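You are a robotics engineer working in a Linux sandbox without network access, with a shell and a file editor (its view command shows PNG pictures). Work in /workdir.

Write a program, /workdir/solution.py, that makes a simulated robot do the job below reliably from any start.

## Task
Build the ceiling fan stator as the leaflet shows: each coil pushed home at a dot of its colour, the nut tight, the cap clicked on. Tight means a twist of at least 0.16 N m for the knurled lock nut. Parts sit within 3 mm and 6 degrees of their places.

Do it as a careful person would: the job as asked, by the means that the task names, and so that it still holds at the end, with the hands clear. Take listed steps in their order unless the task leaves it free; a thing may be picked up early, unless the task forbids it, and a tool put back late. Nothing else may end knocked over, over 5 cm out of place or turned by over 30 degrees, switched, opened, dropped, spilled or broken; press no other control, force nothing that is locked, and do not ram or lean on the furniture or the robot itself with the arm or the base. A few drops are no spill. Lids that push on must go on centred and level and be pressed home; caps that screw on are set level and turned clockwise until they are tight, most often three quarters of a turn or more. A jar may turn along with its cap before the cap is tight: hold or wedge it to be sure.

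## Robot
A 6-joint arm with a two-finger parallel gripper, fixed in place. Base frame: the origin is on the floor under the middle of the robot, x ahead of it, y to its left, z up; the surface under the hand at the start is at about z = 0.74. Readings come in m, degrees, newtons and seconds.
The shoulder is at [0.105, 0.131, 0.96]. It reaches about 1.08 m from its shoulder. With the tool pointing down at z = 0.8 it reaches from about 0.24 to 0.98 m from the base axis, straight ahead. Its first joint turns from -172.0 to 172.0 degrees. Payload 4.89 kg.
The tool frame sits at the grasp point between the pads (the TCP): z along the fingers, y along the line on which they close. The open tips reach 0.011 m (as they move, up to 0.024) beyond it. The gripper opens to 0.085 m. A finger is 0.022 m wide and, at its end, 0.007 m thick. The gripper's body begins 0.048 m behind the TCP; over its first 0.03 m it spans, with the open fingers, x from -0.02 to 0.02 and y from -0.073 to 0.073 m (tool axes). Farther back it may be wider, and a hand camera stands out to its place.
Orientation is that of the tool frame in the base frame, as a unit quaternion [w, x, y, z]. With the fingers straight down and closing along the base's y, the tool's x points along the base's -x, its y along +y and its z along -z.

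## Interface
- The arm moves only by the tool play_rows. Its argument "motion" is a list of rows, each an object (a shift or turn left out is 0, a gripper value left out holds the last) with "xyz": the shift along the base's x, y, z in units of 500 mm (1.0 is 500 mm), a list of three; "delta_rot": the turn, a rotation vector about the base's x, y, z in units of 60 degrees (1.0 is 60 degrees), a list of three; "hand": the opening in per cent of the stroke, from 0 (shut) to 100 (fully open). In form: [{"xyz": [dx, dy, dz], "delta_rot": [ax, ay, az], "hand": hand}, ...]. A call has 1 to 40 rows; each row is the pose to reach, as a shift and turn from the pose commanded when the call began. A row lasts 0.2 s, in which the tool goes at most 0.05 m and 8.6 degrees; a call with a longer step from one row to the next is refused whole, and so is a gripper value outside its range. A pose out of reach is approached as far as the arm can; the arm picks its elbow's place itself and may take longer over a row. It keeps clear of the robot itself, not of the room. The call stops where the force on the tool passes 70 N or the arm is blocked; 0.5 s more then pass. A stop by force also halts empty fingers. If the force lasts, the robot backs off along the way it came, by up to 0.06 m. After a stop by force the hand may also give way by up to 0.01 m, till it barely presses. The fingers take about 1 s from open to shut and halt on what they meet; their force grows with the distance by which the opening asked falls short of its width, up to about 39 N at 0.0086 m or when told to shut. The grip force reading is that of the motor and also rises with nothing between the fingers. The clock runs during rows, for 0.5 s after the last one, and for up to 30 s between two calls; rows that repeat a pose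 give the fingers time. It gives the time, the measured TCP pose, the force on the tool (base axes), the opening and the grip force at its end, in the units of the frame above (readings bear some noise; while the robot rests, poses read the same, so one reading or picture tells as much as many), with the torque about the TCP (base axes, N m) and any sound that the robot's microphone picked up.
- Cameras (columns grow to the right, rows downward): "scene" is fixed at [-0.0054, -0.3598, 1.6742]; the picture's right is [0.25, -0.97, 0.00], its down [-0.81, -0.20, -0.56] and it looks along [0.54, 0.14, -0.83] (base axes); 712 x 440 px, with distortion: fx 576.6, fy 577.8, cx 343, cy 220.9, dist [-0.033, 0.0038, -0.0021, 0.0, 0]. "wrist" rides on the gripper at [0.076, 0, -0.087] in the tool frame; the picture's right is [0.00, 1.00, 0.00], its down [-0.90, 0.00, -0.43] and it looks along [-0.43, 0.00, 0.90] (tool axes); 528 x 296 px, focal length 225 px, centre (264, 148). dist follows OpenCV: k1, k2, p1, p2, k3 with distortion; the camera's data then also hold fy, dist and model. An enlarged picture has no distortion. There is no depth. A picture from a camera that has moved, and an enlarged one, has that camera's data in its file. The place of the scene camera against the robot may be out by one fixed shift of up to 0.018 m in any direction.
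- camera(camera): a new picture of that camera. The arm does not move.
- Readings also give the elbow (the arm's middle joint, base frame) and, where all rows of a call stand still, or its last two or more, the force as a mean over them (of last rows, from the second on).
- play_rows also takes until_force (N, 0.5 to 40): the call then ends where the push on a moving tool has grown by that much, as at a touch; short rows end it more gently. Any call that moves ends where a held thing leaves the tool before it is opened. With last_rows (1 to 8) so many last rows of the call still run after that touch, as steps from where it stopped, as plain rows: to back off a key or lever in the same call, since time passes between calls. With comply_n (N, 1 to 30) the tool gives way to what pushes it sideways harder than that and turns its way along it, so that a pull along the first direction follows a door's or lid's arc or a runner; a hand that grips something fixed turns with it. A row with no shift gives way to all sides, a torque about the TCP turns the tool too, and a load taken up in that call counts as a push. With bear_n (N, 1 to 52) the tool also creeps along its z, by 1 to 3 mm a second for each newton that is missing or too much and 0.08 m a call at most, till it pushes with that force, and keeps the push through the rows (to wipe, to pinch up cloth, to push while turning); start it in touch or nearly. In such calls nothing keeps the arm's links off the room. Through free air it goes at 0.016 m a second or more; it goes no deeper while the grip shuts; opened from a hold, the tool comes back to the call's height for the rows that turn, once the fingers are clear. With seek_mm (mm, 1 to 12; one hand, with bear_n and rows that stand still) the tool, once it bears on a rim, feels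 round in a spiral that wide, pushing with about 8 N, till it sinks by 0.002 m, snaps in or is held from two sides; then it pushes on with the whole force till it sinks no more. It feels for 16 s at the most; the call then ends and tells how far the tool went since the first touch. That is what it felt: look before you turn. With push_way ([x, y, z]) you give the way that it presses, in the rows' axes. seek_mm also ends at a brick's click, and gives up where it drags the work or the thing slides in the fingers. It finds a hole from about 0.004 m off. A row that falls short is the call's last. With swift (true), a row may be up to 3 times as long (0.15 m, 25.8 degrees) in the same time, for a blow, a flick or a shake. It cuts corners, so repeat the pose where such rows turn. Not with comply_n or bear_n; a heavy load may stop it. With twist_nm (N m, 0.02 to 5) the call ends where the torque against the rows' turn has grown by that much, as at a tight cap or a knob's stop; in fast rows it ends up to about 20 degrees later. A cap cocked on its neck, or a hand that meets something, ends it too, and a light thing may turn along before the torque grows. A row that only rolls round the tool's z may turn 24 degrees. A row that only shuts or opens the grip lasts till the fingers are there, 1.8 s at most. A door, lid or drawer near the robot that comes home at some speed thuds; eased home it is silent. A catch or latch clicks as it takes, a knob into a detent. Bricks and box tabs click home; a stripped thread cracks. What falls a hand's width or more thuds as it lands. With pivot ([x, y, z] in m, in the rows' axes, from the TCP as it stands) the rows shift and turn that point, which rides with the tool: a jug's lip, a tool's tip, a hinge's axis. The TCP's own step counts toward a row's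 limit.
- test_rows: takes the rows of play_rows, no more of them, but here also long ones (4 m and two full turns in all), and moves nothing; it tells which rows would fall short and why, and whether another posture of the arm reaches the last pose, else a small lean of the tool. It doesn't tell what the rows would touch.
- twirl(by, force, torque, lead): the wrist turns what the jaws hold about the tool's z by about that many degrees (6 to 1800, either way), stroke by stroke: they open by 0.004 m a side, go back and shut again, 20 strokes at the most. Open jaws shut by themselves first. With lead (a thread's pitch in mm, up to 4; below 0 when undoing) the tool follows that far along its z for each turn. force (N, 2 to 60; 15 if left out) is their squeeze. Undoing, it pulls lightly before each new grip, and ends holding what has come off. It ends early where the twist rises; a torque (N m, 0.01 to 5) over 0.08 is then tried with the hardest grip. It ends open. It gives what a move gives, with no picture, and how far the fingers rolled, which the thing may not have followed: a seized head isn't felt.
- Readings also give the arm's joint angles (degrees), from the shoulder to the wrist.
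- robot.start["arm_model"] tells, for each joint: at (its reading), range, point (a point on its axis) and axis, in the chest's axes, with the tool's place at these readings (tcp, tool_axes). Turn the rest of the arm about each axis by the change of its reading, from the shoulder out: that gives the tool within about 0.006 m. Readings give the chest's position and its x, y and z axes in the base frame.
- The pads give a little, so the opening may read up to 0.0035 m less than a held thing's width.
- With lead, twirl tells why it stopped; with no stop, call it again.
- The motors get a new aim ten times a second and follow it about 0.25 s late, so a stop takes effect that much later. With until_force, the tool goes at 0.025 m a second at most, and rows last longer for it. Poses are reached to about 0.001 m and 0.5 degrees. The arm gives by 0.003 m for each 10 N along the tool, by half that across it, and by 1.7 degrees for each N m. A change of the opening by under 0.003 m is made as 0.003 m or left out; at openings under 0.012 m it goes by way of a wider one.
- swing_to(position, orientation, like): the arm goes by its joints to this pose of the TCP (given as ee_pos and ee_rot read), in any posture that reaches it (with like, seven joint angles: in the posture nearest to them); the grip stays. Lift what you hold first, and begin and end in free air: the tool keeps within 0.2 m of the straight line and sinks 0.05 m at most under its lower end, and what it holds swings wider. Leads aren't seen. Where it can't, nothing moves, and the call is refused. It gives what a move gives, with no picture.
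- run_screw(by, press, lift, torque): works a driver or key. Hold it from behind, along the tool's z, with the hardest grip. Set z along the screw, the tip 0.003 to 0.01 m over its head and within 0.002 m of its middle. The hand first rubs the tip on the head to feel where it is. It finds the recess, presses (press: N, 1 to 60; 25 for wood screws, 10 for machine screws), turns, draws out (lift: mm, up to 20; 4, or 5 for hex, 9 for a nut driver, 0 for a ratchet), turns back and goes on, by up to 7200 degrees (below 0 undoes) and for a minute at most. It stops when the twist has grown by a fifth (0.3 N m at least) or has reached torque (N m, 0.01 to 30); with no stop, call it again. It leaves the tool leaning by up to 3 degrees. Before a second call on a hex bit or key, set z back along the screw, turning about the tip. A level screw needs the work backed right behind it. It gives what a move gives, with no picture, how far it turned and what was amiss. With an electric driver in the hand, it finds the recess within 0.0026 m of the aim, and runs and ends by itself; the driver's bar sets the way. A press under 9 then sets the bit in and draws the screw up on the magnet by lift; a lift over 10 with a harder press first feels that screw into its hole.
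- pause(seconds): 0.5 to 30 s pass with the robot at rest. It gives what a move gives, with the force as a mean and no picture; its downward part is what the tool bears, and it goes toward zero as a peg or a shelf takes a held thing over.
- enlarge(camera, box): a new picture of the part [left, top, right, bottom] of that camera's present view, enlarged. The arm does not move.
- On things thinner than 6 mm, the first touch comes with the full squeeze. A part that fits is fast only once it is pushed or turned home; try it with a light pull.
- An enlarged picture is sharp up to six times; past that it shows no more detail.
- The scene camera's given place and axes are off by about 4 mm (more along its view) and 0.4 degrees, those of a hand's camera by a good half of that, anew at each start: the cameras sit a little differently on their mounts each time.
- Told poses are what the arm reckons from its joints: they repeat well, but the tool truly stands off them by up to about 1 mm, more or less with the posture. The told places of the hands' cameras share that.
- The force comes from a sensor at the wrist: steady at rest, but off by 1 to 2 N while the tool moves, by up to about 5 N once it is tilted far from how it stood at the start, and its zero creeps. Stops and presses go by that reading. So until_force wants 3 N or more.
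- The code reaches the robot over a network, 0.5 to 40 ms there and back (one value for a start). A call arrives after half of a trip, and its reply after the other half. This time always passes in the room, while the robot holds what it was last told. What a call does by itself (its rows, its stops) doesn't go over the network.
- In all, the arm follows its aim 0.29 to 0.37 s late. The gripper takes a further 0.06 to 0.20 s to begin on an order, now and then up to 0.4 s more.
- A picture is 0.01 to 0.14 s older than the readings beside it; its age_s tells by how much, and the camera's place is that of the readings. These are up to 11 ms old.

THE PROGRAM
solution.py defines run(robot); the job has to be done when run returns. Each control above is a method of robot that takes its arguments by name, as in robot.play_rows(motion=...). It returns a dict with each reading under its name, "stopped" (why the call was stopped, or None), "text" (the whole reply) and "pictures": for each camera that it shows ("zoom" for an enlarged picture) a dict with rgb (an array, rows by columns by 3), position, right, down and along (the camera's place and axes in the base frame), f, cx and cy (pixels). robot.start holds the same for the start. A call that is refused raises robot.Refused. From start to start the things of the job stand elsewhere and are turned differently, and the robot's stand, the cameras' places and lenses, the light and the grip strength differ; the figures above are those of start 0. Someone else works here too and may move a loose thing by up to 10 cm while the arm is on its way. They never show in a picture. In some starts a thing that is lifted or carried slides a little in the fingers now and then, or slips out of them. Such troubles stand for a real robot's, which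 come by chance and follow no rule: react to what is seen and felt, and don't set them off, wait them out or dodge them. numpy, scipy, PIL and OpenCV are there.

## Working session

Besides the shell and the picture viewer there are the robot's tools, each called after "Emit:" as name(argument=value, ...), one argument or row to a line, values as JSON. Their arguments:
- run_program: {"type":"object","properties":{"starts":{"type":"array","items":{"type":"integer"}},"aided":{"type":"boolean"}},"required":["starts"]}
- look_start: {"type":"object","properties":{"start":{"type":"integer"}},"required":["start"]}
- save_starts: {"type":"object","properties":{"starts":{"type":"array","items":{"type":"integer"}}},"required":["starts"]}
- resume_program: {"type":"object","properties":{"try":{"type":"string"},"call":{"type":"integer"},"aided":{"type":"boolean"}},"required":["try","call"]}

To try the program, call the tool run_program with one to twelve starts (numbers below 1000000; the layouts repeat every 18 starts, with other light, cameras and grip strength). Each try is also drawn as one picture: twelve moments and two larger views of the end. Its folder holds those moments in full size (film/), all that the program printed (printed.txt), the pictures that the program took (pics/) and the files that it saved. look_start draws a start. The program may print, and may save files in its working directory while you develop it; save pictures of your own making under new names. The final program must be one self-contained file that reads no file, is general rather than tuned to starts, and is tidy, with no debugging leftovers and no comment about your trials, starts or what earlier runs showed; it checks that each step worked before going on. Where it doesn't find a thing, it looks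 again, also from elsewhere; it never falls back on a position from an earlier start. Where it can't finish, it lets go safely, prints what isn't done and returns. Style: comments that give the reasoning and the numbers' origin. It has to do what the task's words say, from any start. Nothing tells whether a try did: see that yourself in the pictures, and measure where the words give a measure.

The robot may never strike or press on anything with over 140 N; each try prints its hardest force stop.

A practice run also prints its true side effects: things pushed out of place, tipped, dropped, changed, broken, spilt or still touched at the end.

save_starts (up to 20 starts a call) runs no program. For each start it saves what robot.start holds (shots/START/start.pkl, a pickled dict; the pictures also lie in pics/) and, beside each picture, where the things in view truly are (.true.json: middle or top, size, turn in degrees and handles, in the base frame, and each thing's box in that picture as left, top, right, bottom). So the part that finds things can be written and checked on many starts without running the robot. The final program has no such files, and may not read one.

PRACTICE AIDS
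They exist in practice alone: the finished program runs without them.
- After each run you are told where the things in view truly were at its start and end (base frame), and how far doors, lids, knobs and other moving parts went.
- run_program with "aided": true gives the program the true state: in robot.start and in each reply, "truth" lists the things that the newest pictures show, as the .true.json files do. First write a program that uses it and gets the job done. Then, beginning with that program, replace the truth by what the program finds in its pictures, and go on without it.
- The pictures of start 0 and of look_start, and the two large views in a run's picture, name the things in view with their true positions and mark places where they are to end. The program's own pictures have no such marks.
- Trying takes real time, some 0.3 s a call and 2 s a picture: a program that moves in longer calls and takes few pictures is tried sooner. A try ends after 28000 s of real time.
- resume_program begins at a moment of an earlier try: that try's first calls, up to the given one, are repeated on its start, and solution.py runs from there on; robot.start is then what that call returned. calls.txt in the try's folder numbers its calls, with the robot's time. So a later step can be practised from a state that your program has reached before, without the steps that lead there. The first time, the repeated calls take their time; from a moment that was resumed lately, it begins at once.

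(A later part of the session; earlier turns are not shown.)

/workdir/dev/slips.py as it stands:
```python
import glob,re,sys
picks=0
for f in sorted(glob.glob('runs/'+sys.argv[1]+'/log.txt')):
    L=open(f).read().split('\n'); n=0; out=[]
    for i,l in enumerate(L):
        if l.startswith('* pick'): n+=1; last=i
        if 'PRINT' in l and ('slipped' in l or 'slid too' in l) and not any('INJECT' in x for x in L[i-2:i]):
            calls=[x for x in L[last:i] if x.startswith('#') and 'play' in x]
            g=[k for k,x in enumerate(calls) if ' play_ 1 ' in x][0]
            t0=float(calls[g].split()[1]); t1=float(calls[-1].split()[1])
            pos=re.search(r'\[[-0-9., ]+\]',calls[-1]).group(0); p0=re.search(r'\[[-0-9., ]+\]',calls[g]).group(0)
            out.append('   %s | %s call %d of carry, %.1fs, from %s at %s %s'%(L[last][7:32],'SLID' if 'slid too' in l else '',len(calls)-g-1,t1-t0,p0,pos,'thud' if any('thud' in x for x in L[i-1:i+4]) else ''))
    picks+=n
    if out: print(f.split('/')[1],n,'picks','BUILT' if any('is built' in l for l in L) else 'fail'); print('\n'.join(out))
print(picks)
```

Emit:
run_program(
  starts=[100,101,102,103,104,105,106,107,108,109,110,111],
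)

```text
start 100: the program ran to its end; ended at 1338 s after 684 calls; force stops 0; side effects: none; picture: runs/026_start100/film.png
truly, at the start (base frame, m): red coil middle [0.824, -0.163, 0.766], turned -59.0 degrees; red coil middle [0.87, -0.134, 0.766], turned -45.0 degrees; yellow coil middle [0.88, -0.076, 0.766], turned -9.0 degrees; yellow coil middle [0.788, -0.131, 0.766], turned -135.0 degrees; blue coil middle [0.732, 0.105, 0.751], turned -123.0 degrees; blue coil middle [0.824, -0.011, 0.766], turned -45.0 degrees; red coil middle [0.709, 0.06, 0.754], turned 86.0 degrees; red coil middle [0.827, -0.092, 0.766], turned -135.0 degrees; yellow coil middle [0.746, -0.088, 0.766], turned -45.0 degrees; yellow coil middle [0.785, -0.049, 0.766], turned -45.0 degrees; blue coil middle [0.951, -0.1, 0.766], turned -126.0 degrees; blue coil middle [0.706, -0.001, 0.766], turned -143.0 degrees; joint cup middle [0.561, -0.46, 0.757], turned -166.0 degrees; shaft spacer middle [0.616, -0.375, 0.762], turned 36.0 degrees; shaft bearing middle [0.544, -0.305, 0.757], turned -59.0 degrees; fibre washer middle [0.463, -0.414, 0.763], turned -135.0 degrees
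truly, at the end (base frame, m): red coil middle [0.707, -0.199, 0.809], turned -135.0 degrees; red coil middle [0.624, -0.282, 0.809], turned 45.0 degrees; yellow coil middle [0.707, -0.282, 0.809], turned -45.0 degrees; yellow coil middle [0.65, -0.183, 0.809], turned 105.0 degrees; blue coil middle [0.722, -0.225, 0.809], turned -165.0 degrees; blue coil middle [0.608, -0.255, 0.809], turned 15.0 degrees; red coil middle [0.65, -0.297, 0.809], turned 75.0 degrees; red coil middle [0.681, -0.184, 0.809], turned 75.0 degrees; yellow coil middle [0.624, -0.198, 0.809], turned -45.0 degrees; yellow coil middle [0.68, -0.298, 0.809], turned 105.0 degrees; blue coil middle [0.722, -0.256, 0.809], turned -15.0 degrees; blue coil middle [0.608, -0.225, 0.809], turned 165.0 degrees; joint cup middle [0.665, -0.241, 0.821], turned -169.0 degrees; shaft spacer middle [0.666, -0.24, 0.829], turned 62.0 degrees; shaft bearing middle [0.665, -0.241, 0.844], turned -78.0 degrees; knurled lock nut middle [0.665, -0.24, 0.859], turned -27.0 degrees
388 Trying again: the part slipped out of the fingers
681 The stator is built.

start 101: the program ran to its end; ended at 1633 s after 851 calls; force stops 0; side effects: none; picture: runs/026_start101/film.png
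truly, at the start (base frame, m): red coil middle [0.921, -0.293, 0.766], turned 38.0 degrees; red coil middle [0.976, -0.24, 0.766], turned -45.0 degrees; yellow coil middle [1.037, -0.14, 0.751], turned 147.0 degrees; yellow coil middle [0.894, -0.237, 0.766], turned -135.0 degrees; blue coil middle [0.84, -0.013, 0.754], turned -166.0 degrees; blue coil middle [0.917, -0.148, 0.766], turned -27.0 degrees; red coil middle [0.845, -0.129, 0.766], turned -1.0 degrees; red coil middle [0.933, -0.198, 0.766], turned -135.0 degrees; yellow coil middle [0.822, -0.222, 0.766], turned 6.0 degrees; yellow coil middle [0.877, -0.175, 0.766], turned -60.0 degrees; blue coil middle [1.063, -0.168, 0.751], turned 131.0 degrees; blue coil middle [0.752, -0.105, 0.754], turned -79.0 degrees; joint cup middle [0.682, -0.542, 0.757], turned -64.0 degrees; shaft spacer middle [0.503, -0.511, 0.762], turned -151.0 degrees; shaft bearing middle [0.713, -0.454, 0.757], turned 85.0 degrees; fibre washer middle [0.569, -0.52, 0.763], turned -135.0 degrees
truly, at the end (base frame, m): red coil middle [0.813, -0.305, 0.809], turned 45.0 degrees; red coil middle [0.755, -0.403, 0.809], turned 75.0 degrees; yellow coil middle [0.812, -0.389, 0.809], turned -45.0 degrees; yellow coil middle [0.756, -0.289, 0.809], turned 105.0 degrees; blue coil middle [0.828, -0.363, 0.809], turned 165.0 degrees; blue coil middle [0.714, -0.331, 0.809], turned -15.0 degrees; red coil middle [0.729, -0.388, 0.809], turned 45.0 degrees; red coil middle [0.787, -0.29, 0.809], turned 75.0 degrees; yellow coil middle [0.729, -0.304, 0.809], turned 135.0 degrees; yellow coil middle [0.785, -0.404, 0.809], turned 105.0 degrees; blue coil middle [0.828, -0.332, 0.809], turned -165.0 degrees; blue coil middle [0.714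, -0.362, 0.809], turned -165.0 degrees; joint cup middle [0.771, -0.347, 0.821], turned -54.0 degrees; shaft spacer middle [0.771, -0.346, 0.829], turned -103.0 degrees; shaft bearing middle [0.771, -0.347, 0.844], turned 138.0 degrees; knurled lock nut middle [0.771, -0.347, 0.858], turned 163.0 degrees
148 Trying again: the fingers did not close on the red coil
172 Trying again: the part slipped out of the fingers
509 Trying again: the part slipped out of the fingers
526 Trying again: the part slipped out of the fingers
848 The stator is built.

start 102: the program ran to its end; ended at 1492 s after 741 calls; force stops 0; side effects: none; picture: runs/026_start102/film.png
truly, at the start (base frame, m): red coil middle [0.865, -0.232, 0.766], turned -89.0 degrees; red coil middle [0.922, -0.19, 0.766], turned -142.0 degrees; yellow coil middle [0.885, -0.08, 0.766], turned -10.0 degrees; yellow coil middle [0.824, -0.166, 0.766], turned -135.0 degrees; blue coil middle [0.765, -0.002, 0.766], turned -122.0 degrees; blue coil middle [0.844, -0.054, 0.766], turned -136.0 degrees; red coil middle [0.778, -0.043, 0.766], turned -135.0 degrees; red coil middle [0.863, -0.127, 0.766], turned -135.0 degrees; yellow coil middle [0.781, -0.124, 0.766], turned -45.0 degrees; yellow coil middle [0.82, -0.085, 0.766], turned -45.0 degrees; blue coil middle [0.944, -0.131, 0.766], turned -45.0 degrees; blue coil middle [0.694, 0.005, 0.751], turned -124.0 degrees; joint cup middle [0.643, -0.393, 0.757], turned -55.0 degrees; shaft spacer middle [0.551, -0.47, 0.762], turned -120.0 degrees; shaft bearing middle [0.527, -0.528, 0.757], turned -149.0 degrees; fibre washer middle [0.498, -0.449, 0.763], turned -135.0 degrees
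truly, at the end (base frame, m): red coil middle [0.742, -0.234, 0.809], turned -135.0 degrees; red coil middle [0.659, -0.318, 0.809], turned -135.0 degrees; yellow coil middle [0.742, -0.318, 0.809], turned -45.0 degrees; yellow coil middle [0.686, -0.219, 0.809], turned 105.0 degrees; blue coil middle [0.643, -0.291, 0.809], turned 15.0 degrees; blue coil middle [0.644, -0.26, 0.809], turned 165.0 degrees; red coil middle [0.684, -0.333, 0.809], turned 75.0 degrees; red coil middle [0.716, -0.219, 0.809], turned 75.0 degrees; yellow coil middle [0.659, -0.234, 0.809], turned -45.0 degrees; yellow coil middle [0.715, -0.333, 0.809], turned 105.0 degrees; blue coil middle [0.757, -0.292, 0.809], turned 165.0 degrees; blue coil middle [0.757, -0.261, 0.809], turned 15.0 degrees; joint cup middle [0.701, -0.277, 0.821], turned -15.0 degrees; shaft spacer middle [0.701, -0.277, 0.829], turned -103.0 degrees; shaft bearing middle [0.701, -0.276, 0.844], turned -63.0 degrees; knurled lock nut middle [0.7, -0.276, 0.859], turned -180.0 degrees
148 Trying again: the fingers did not close on the red coil
247 Trying again: a finger met something on its way down
738 The stator is built.

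start 103: the program ran to its end; ended at 1400 s after 710 calls; force stops 0; side effects: none; picture: runs/026_start103/film.png
truly, at the start (base frame, m): red coil middle [0.797, -0.237, 0.766], turned 84.0 degrees; red coil middle [0.836, -0.19, 0.766], turned 56.0 degrees; yellow coil middle [0.831, -0.088, 0.766], turned -135.0 degrees; yellow coil middle [0.707, -0.175, 0.766], turned 6.0 degrees; blue coil middle [0.744, 0.02, 0.766], turned 35.0 degrees; blue coil middle [0.804, 0.033, 0.751], turned 128.0 degrees; red coil middle [0.643, -0.002, 0.754], turned -138.0 degrees; red coil middle [0.792, -0.127, 0.766], turned -135.0 degrees; yellow coil middle [0.694, -0.129, 0.766], turned 52.0 degrees; yellow coil middle [0.763, -0.071, 0.766], turned 99.0 degrees; blue coil middle [0.873, -0.05, 0.751], turned 40.0 degrees; blue coil middle [0.612, -0.082, 0.766], turned 168.0 degrees; joint cup middle [0.593, -0.438, 0.757], turned -66.0 degrees; shaft spacer middle [0.481, -0.365, 0.762], turned -25.0 degrees; shaft bearing middle [0.495, -0.308, 0.757], turned 160.0 degrees; fibre washer middle [0.428, -0.449, 0.763], turned -135.0 degrees
truly, at the end (base frame, m): red coil middle [0.671, -0.234, 0.809], turned 45.0 degrees; red coil middle [0.588, -0.318, 0.809], turned 45.0 degrees; yellow coil middle [0.671, -0.318, 0.809], turned 135.0 degrees; yellow coil middle [0.588, -0.234, 0.809], turned 135.0 degrees; blue coil middle [0.573, -0.291, 0.809], turned 15.0 degrees; blue coil middle [0.687, -0.261, 0.809], turned -165.0 degrees; red coil middle [0.614, -0.333, 0.809], turned -105.0 degrees; red coil middle [0.646, -0.219, 0.809], turned 75.0 degrees; yellow coil middle [0.615, -0.219, 0.809], turned -75.0 degrees; yellow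 coil middle [0.644, -0.333, 0.809], turned -75.0 degrees; blue coil middle [0.687, -0.292, 0.809], turned 165.0 degrees; blue coil middle [0.573, -0.26, 0.809], turned 165.0 degrees; joint cup middle [0.63, -0.277, 0.821], turned -59.0 degrees; shaft spacer middle [0.629, -0.276, 0.829], turned -4.0 degrees; shaft bearing middle [0.63, -0.276, 0.844], turned 128.0 degrees; knurled lock nut middle [0.63, -0.276, 0.858], turned -111.0 degrees
133 Trying again: the part slipped out of the fingers
384 Trying again: the part slipped out of the fingers
707 The stator is built.

start 104: the program ran to its end; ended at 1366 s after 716 calls; force stops 0; side effects: none; picture: runs/026_start104/film.png
truly, at the start (base frame, m): red coil middle [0.777, -0.247, 0.766], turned 161.0 degrees; red coil middle [0.799, -0.205, 0.766], turned -45.0 degrees; yellow coil middle [0.811, -0.1, 0.766], turned 128.0 degrees; yellow coil middle [0.716, -0.185, 0.766], turned 40.0 degrees; blue coil middle [0.726, 0.04, 0.751], turned -74.0 degrees; blue coil middle [0.753, -0.081, 0.766], turned -45.0 degrees; red coil middle [0.66, -0.028, 0.766], turned 13.0 degrees; red coil middle [0.767, -0.137, 0.766], turned -90.0 degrees; yellow coil middle [0.65, -0.151, 0.766], turned 77.0 degrees; yellow coil middle [0.714, -0.12, 0.766], turned -45.0 degrees; blue coil middle [0.845, -0.13, 0.766], turned -70.0 degrees; blue coil middle [0.622, -0.102, 0.766], turned -98.0 degrees; joint cup middle [0.558, -0.459, 0.757], turned -144.0 degrees; shaft spacer middle [0.388, -0.418, 0.762], turned 169.0 degrees; shaft bearing middle [0.499, -0.378, 0.757], turned 116.0 degrees; fibre washer middle [0.392, -0.484, 0.763], turned -135.0 degrees
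truly, at the end (base frame, m): red coil middle [0.636, -0.27, 0.809], turned 45.0 degrees; red coil middle [0.578, -0.368, 0.809], turned 75.0 degrees; yellow coil middle [0.636, -0.354, 0.809], turned 135.0 degrees; yellow coil middle [0.553, -0.269, 0.809], turned -45.0 degrees; blue coil middle [0.651, -0.297, 0.809], turned -165.0 degrees; blue coil middle [0.537, -0.326, 0.809], turned 15.0 degrees; red coil middle [0.553, -0.353, 0.809], turned 45.0 degrees; red coil middle [0.61, -0.255, 0.809], turned -105.0 degrees; yellow coil middle [0.58, -0.254, 0.809], turned 105.0 degrees; yellow coil middle [0.609, -0.369, 0.809], turned 105.0 degrees; blue coil middle [0.651, -0.327, 0.809], turned 165.0 degrees; blue coil middle [0.538, -0.296, 0.809], turned -15.0 degrees; joint cup middle [0.594, -0.312, 0.821], turned -127.0 degrees; shaft spacer middle [0.595, -0.311, 0.829], turned -173.0 degrees; shaft bearing middle [0.595, -0.312, 0.844], turned -169.0 degrees; knurled lock nut middle [0.594, -0.311, 0.859], turned -37.0 degrees
76 Trying again: the fingers did not close on the red coil
713 The stator is built.

start 105: the program ran to its end; ended at 1423 s after 734 calls; force stops 0; side effects: none; picture: runs/026_start105/film.png
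truly, at the start (base frame, m): red coil middle [0.911, -0.276, 0.766], turned -34.0 degrees; red coil middle [0.944, -0.234, 0.766], turned 118.0 degrees; yellow coil middle [0.955, -0.125, 0.766], turned 126.0 degrees; yellow coil middle [0.859, -0.202, 0.766], turned -135.0 degrees; blue coil middle [0.848, 0.003, 0.766], turned 179.0 degrees; blue coil middle [0.931, -0.07, 0.766], turned -78.0 degrees; red coil middle [0.735, -0.03, 0.751], turned -124.0 degrees; red coil middle [0.899, -0.176, 0.766], turned 136.0 degrees; yellow coil middle [0.798, -0.161, 0.766], turned 138.0 degrees; yellow coil middle [0.885, -0.101, 0.766], turned 141.0 degrees; blue coil middle [0.996, -0.183, 0.766], turned 121.0 degrees; blue coil middle [0.706, -0.086, 0.754], turned -72.0 degrees; joint cup middle [0.631, -0.463, 0.757], turned 40.0 degrees; shaft spacer middle [0.485, -0.472, 0.762], turned 119.0 degrees; shaft bearing middle [0.592, -0.39, 0.757], turned 56.0 degrees; fibre washer middle [0.534, -0.484, 0.763], turned -135.0 degrees
truly, at the end (base frame, m): red coil middle [0.777, -0.27, 0.809], turned -135.0 degrees; red coil middle [0.751, -0.255, 0.809], turned -105.0 degrees; yellow coil middle [0.777, -0.354, 0.809], turned 135.0 degrees; yellow coil middle [0.694, -0.269, 0.809], turned 135.0 degrees; blue coil middle [0.792, -0.327, 0.809], turned -15.0 degrees; blue coil middle [0.678, -0.327, 0.809], turned 15.0 degrees; red coil middle [0.72, -0.369, 0.809], turned -105.0 degrees; red coil middle [0.694, -0.353, 0.809], turned -135.0 degrees; yellow coil middle [0.721, -0.254, 0.809], turned 105.0 degrees; yellow coil middle [0.75, -0.369, 0.809], turned -75.0 degrees; blue coil middle [0.679, -0.296, 0.809], turned 165.0 degrees; blue coil middle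 [0.793, -0.297, 0.809], turned -165.0 degrees; joint cup middle [0.736, -0.312, 0.821], turned 49.0 degrees; shaft spacer middle [0.736, -0.312, 0.829], turned 143.0 degrees; shaft bearing middle [0.736, -0.312, 0.844], turned 68.0 degrees; knurled lock nut middle [0.736, -0.312, 0.858], turned -125.0 degrees
78 Trying again: the fingers did not close on the red coil
731 The stator is built.

start 106: the program ran to its end; ended at 1430 s after 712 calls; force stops 0; side effects: none; picture: runs/026_start106/film.png
truly, at the start (base frame, m): red coil middle [0.826, -0.2, 0.766], turned 36.0 degrees; red coil middle [0.879, -0.176, 0.766], turned -97.0 degrees; yellow coil middle [0.905, -0.048, 0.766], turned 1.0 degrees; yellow coil middle [0.772, -0.132, 0.766], turned -78.0 degrees; blue coil middle [0.738, 0.097, 0.754], turned -87.0 degrees; blue coil middle [0.846, 0.001, 0.766], turned -89.0 degrees; red coil middle [0.709, 0.03, 0.766], turned 9.0 degrees; red coil middle [0.844, -0.091, 0.766], turned -168.0 degrees; yellow coil middle [0.727, -0.105, 0.766], turned 28.0 degrees; yellow coil middle [0.785, -0.05, 0.766], turned -45.0 degrees; blue coil middle [0.919, -0.132, 0.766], turned -3.0 degrees; blue coil middle [0.675, -0.033, 0.766], turned 114.0 degrees; joint cup middle [0.522, -0.358, 0.757], turned 79.0 degrees; shaft spacer middle [0.452, -0.497, 0.751], turned 134.0 degrees; shaft bearing middle [0.366, -0.388, 0.755], turned 17.0 degrees; fibre washer middle [0.463, -0.414, 0.763], turned -135.0 degrees
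truly, at the end (base frame, m): red coil middle [0.707, -0.199, 0.809], turned -135.0 degrees; red coil middle [0.681, -0.184, 0.809], turned -105.0 degrees; yellow coil middle [0.706, -0.283, 0.809], turned -45.0 degrees; yellow coil middle [0.624, -0.199, 0.809], turned -45.0 degrees; blue coil middle [0.722, -0.226, 0.809], turned 15.0 degrees; blue coil middle [0.722, -0.257, 0.809], turned 165.0 degrees; red coil middle [0.649, -0.297, 0.809], turned 75.0 degrees; red coil middle [0.623, -0.282, 0.809], turned -135.0 degrees; yellow coil middle [0.65, -0.184, 0.809], turned -75.0 degrees; yellow coil middle [0.679, -0.298, 0.809], turned 104.0 degrees; blue coil middle [0.608, -0.256, 0.809], turned 15.0 degrees; blue coil middle [0.608, -0.225, 0.809], turned 165.0 degrees; joint cup middle [0.665, -0.241, 0.821], turned 91.0 degrees; shaft spacer middle [0.665, -0.241, 0.829], turned 57.0 degrees; shaft bearing middle [0.665, -0.241, 0.844], turned -20.0 degrees; knurled lock nut middle [0.665, -0.241, 0.858], turned 15.0 degrees
546 Trying again: the fingers did not close on the bearing
709 The stator is built.

start 107: the program ran to its end; ended at 1315 s after 659 calls; force stops 0; side effects: none; picture: runs/026_start107/film.png
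truly, at the start (base frame, m): red coil middle [0.84, -0.294, 0.766], turned 26.0 degrees; red coil middle [0.828, -0.228, 0.766], turned -156.0 degrees; yellow coil middle [0.831, -0.159, 0.766], turned -135.0 degrees; yellow coil middle [0.753, -0.237, 0.766], turned -135.0 degrees; blue coil middle [0.728, -0.058, 0.766], turned 151.0 degrees; blue coil middle [0.788, -0.117, 0.766], turned -45.0 degrees; red coil middle [0.667, -0.09, 0.766], turned -16.0 degrees; red coil middle [0.792, -0.198, 0.766], turned -135.0 degrees; yellow coil middle [0.697, -0.214, 0.766], turned -1.0 degrees; yellow coil middle [0.75, -0.156, 0.766], turned -45.0 degrees; blue coil middle [0.889, -0.19, 0.766], turned 92.0 degrees; blue coil middle [0.646, -0.188, 0.766], turned -75.0 degrees; joint cup middle [0.544, -0.549, 0.757], turned -38.0 degrees; shaft spacer middle [0.408, -0.435, 0.762], turned 108.0 degrees; shaft bearing middle [0.587, -0.477, 0.757], turned -124.0 degrees; fibre washer middle [0.428, -0.52, 0.763], turned -135.0 degrees
truly, at the end (base frame, m): red coil middle [0.671, -0.305, 0.809], turned -135.0 degrees; red coil middle [0.588, -0.389, 0.809], turned -135.0 degrees; yellow coil middle [0.671, -0.389, 0.809], turned 135.0 degrees; yellow coil middle [0.588, -0.305, 0.809], turned 135.0 degrees; blue coil middle [0.687, -0.332, 0.809], turned 15.0 degrees; blue coil middle [0.572, -0.362, 0.809], turned 15.0 degrees; red coil middle [0.614, -0.404, 0.809], turned -105.0 degrees; red coil middle [0.645, -0.29, 0.809], turned 75.0 degrees; yellow coil middle [0.615, -0.29, 0.809], turned -75.0 degrees; yellow coil middle [0.644, -0.404, 0.809], turned 105.0 degrees; blue coil middle [0.686, -0.363, 0.809], turned -15.0 degrees; blue coil middle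 [0.573, -0.331, 0.809], turned -15.0 degrees; joint cup middle [0.629, -0.347, 0.821], turned -21.0 degrees; shaft spacer middle [0.629, -0.347, 0.829], turned 124.0 degrees; shaft bearing middle [0.63, -0.347, 0.844], turned -90.0 degrees; knurled lock nut middle [0.63, -0.347, 0.858], turned 129.0 degrees
78 Trying again: the part slipped out of the fingers
656 The stator is built.

start 108: the program ran to its end; ended at 1456 s after 723 calls; force stops 0; side effects: none; picture: runs/026_start108/film.png
truly, at the start (base frame, m): red coil middle [0.767, -0.279, 0.766], turned 87.0 degrees; red coil middle [0.817, -0.235, 0.766], turned 82.0 degrees; yellow coil middle [0.793, -0.101, 0.766], turned -75.0 degrees; yellow coil middle [0.694, -0.182, 0.766], turned 48.0 degrees; blue coil middle [0.732, 0.03, 0.751], turned 118.0 degrees; blue coil middle [0.789, -0.03, 0.751], turned -121.0 degrees; red coil middle [0.672, -0.078, 0.766], turned -135.0 degrees; red coil middle [0.739, -0.163, 0.766], turned -113.0 degrees; yellow coil middle [0.664, -0.139, 0.766], turned 78.0 degrees; yellow coil middle [0.714, -0.12, 0.766], turned -45.0 degrees; blue coil middle [0.878, -0.182, 0.766], turned 7.0 degrees; blue coil middle [0.598, -0.052, 0.76], turned 87.0 degrees; joint cup middle [0.421, -0.57, 0.757], turned 126.0 degrees; shaft spacer middle [0.548, -0.433, 0.762], turned -78.0 degrees; shaft bearing middle [0.525, -0.504, 0.757], turned -135.0 degrees; fibre washer middle [0.392, -0.484, 0.763], turned -135.0 degrees
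truly, at the end (base frame, m): red coil middle [0.636, -0.27, 0.809], turned 45.0 degrees; red coil middle [0.552, -0.353, 0.809], turned -135.0 degrees; yellow coil middle [0.635, -0.354, 0.809], turned -45.0 degrees; yellow coil middle [0.579, -0.254, 0.809], turned -75.0 degrees; blue coil middle [0.651, -0.296, 0.809], turned -165.0 degrees; blue coil middle [0.651, -0.327, 0.809], turned 165.0 degrees; red coil middle [0.578, -0.368, 0.809], turned -105.0 degrees; red coil middle [0.61, -0.255, 0.809], turned -105.0 degrees; yellow coil middle [0.553, -0.269, 0.809], turned 135.0 degrees; yellow coil middle [0.609, -0.369, 0.809], turned 105.0 degrees; blue coil middle [0.537, -0.296, 0.809], turned -15.0 degrees; blue coil middle [0.537, -0.326, 0.809], turned -165.0 degrees; joint cup middle [0.594, -0.312, 0.821], turned 173.0 degrees; shaft spacer middle [0.594, -0.312, 0.829], turned -46.0 degrees; shaft bearing middle [0.594, -0.312, 0.844], turned -118.0 degrees; knurled lock nut middle [0.594, -0.311, 0.858], turned -115.0 degrees
720 The stator is built.

start 109: the program ran to its end; ended at 1481 s after 754 calls; force stops 0; side effects: none; picture: runs/026_start109/film.png
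truly, at the start (base frame, m): red coil middle [0.749, -0.183, 0.766], turned -90.0 degrees; red coil middle [0.799, -0.134, 0.766], turned -45.0 degrees; yellow coil middle [0.795, -0.053, 0.766], turned -135.0 degrees; yellow coil middle [0.718, -0.131, 0.766], turned -135.0 degrees; blue coil middle [0.668, 0.093, 0.754], turned 73.0 degrees; blue coil middle [0.753, -0.011, 0.766], turned -45.0 degrees; red coil middle [0.655, 0.035, 0.766], turned 142.0 degrees; red coil middle [0.732, -0.087, 0.766], turned -31.0 degrees; yellow coil middle [0.675, -0.088, 0.766], turned -45.0 degrees; yellow coil middle [0.709, -0.023, 0.766], turned -5.0 degrees; blue coil middle [0.883, -0.056, 0.751], turned 170.0 degrees; blue coil middle [0.613, -0.086, 0.766], turned -149.0 degrees; joint cup middle [0.485, -0.484, 0.757], turned 165.0 degrees; shaft spacer middle [0.452, -0.377, 0.762], turned -159.0 degrees; shaft bearing middle [0.472, -0.312, 0.757], turned -82.0 degrees; fibre washer middle [0.392, -0.414, 0.763], turned -135.0 degrees
truly, at the end (base frame, m): red coil middle [0.636, -0.199, 0.809], turned -135.0 degrees; red coil middle [0.578, -0.298, 0.809], turned 75.0 degrees; yellow coil middle [0.635, -0.283, 0.809], turned 135.0 degrees; yellow coil middle [0.579, -0.184, 0.809], turned 105.0 degrees; blue coil middle [0.651, -0.257, 0.809], turned -15.0 degrees; blue coil middle [0.537, -0.256, 0.809], turned 15.0 degrees; red coil middle [0.552, -0.283, 0.809], turned -135.0 degrees; red coil middle [0.61, -0.184, 0.809], turned -105.0 degrees; yellow coil middle [0.553, -0.199, 0.809], turned -45.0 degrees; yellow coil middle [0.609, -0.298, 0.809], turned 105.0 degrees; blue coil middle [0.651, -0.226, 0.809], turned 15.0 degrees; blue coil middle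 [0.537, -0.225, 0.809], turned 165.0 degrees; joint cup middle [0.594, -0.241, 0.821], turned -172.0 degrees; shaft spacer middle [0.594, -0.241, 0.829], turned -137.0 degrees; shaft bearing middle [0.594, -0.241, 0.844], turned -174.0 degrees; knurled lock nut middle [0.594, -0.241, 0.858], turned 9.0 degrees
103 Trying again: the fingers did not close on the red coil
548 Trying again: the part slipped out of the fingers
751 The stator is built.

start 110: the program ran to its end; ended at 1451 s after 749 calls; force stops 0; side effects: none; picture: runs/026_start110/film.png
truly, at the start (base frame, m): red coil middle [0.901, -0.157, 0.766], turned 105.0 degrees; red coil middle [0.885, -0.097, 0.766], turned -79.0 degrees; yellow coil middle [0.94, 0.039, 0.751], turned -34.0 degrees; yellow coil middle [0.812, -0.129, 0.766], turned -78.0 degrees; blue coil middle [0.799, 0.092, 0.766], turned 126.0 degrees; blue coil middle [0.859, 0.025, 0.766], turned -45.0 degrees; red coil middle [0.732, 0.043, 0.766], turned -71.0 degrees; red coil middle [0.863, -0.034, 0.766], turned 178.0 degrees; yellow coil middle [0.781, -0.053, 0.766], turned -45.0 degrees; yellow coil middle [0.82, -0.014, 0.766], turned -45.0 degrees; blue coil middle [0.962, -0.101, 0.766], turned -75.0 degrees; blue coil middle [0.749, 0.003, 0.766], turned 39.0 degrees; joint cup middle [0.62, -0.418, 0.757], turned -31.0 degrees; shaft spacer middle [0.579, -0.277, 0.762], turned 18.0 degrees; shaft bearing middle [0.551, -0.325, 0.757], turned -135.0 degrees; fibre washer middle [0.498, -0.378, 0.763], turned -135.0 degrees
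truly, at the end (base frame, m): red coil middle [0.742, -0.164, 0.809], turned 45.0 degrees; red coil middle [0.684, -0.262, 0.809], turned 75.0 degrees; yellow coil middle [0.741, -0.247, 0.809], turned -45.0 degrees; yellow coil middle [0.659, -0.163, 0.809], turned -45.0 degrees; blue coil middle [0.757, -0.19, 0.809], turned 15.0 degrees; blue coil middle [0.643, -0.22, 0.809], turned 15.0 degrees; red coil middle [0.658, -0.247, 0.809], turned 45.0 degrees; red coil middle [0.716, -0.148, 0.809], turned 75.0 degrees; yellow coil middle [0.686, -0.148, 0.809], turned -75.0 degrees; yellow coil middle [0.715, -0.262, 0.809], turned 105.0 degrees; blue coil middle [0.757, -0.221, 0.809], turned -15.0 degrees; blue coil middle [0.643, -0.189, 0.809], turned -15.0 degrees; joint cup middle [0.701, -0.205, 0.821], turned -16.0 degrees; shaft spacer middle [0.7, -0.205, 0.829], turned 0.0 degrees; shaft bearing middle [0.7, -0.205, 0.844], turned -119.0 degrees; knurled lock nut middle [0.7, -0.205, 0.858], turned -22.0 degrees
78 Trying again: the fingers did not close on the red coil
599 Trying again: the part slipped out of the fingers
746 The stator is built.

start 111: the program ran to its end; ended at 1424 s after 727 calls; force stops 0; side effects: none; picture: runs/026_start111/film.png
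truly, at the start (base frame, m): red coil middle [0.891, -0.279, 0.766], turned 166.0 degrees; red coil middle [0.908, -0.226, 0.766], turned 172.0 degrees; yellow coil middle [0.949, -0.14, 0.766], turned -65.0 degrees; yellow coil middle [0.839, -0.236, 0.766], turned 74.0 degrees; blue coil middle [0.782, -0.013, 0.754], turned 50.0 degrees; blue coil middle [0.919, -0.078, 0.766], turned -152.0 degrees; red coil middle [0.813, -0.078, 0.766], turned -135.0 degrees; red coil middle [0.898, -0.163, 0.766], turned -135.0 degrees; yellow coil middle [0.826, -0.181, 0.766], turned 160.0 degrees; yellow coil middle [0.856, -0.12, 0.766], turned -45.0 degrees; blue coil middle [1.013, -0.158, 0.766], turned 90.0 degrees; blue coil middle [0.739, -0.104, 0.766], turned -70.0 degrees; joint cup middle [0.678, -0.486, 0.757], turned -62.0 degrees; shaft spacer middle [0.676, -0.399, 0.762], turned 38.0 degrees; shaft bearing middle [0.597, -0.379, 0.757], turned -51.0 degrees; fibre washer middle [0.534, -0.484, 0.763], turned -135.0 degrees
truly, at the end (base frame, m): red coil middle [0.778, -0.27, 0.809], turned 45.0 degrees; red coil middle [0.751, -0.255, 0.809], turned 75.0 degrees; yellow coil middle [0.777, -0.354, 0.809], turned -45.0 degrees; yellow coil middle [0.721, -0.254, 0.809], turned 105.0 degrees; blue coil middle [0.793, -0.297, 0.809], turned 15.0 degrees; blue coil middle [0.678, -0.327, 0.809], turned -165.0 degrees; red coil middle [0.719, -0.368, 0.809], turned -105.0 degrees; red coil middle [0.694, -0.353, 0.809], turned -135.0 degrees; yellow coil middle [0.694, -0.269, 0.809], turned 135.0 degrees; yellow coil middle [0.75, -0.369, 0.809], turned 105.0 degrees; blue coil middle [0.792, -0.328, 0.809], turned -15.0 degrees; blue coil middle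 [0.679, -0.296, 0.809], turned -15.0 degrees; joint cup middle [0.736, -0.312, 0.821], turned -52.0 degrees; shaft spacer middle [0.735, -0.312, 0.829], turned -30.0 degrees; shaft bearing middle [0.736, -0.312, 0.844], turned -49.0 degrees; knurled lock nut middle [0.736, -0.312, 0.858], turned -76.0 degrees
108 Trying again: the coil has slid too far in the fingers
510 Trying again: the part slipped out of the fingers
628 Trying again: the part slipped out of the fingers
651 Trying again: the part slipped out of the fingers
724 The stator is built.
```

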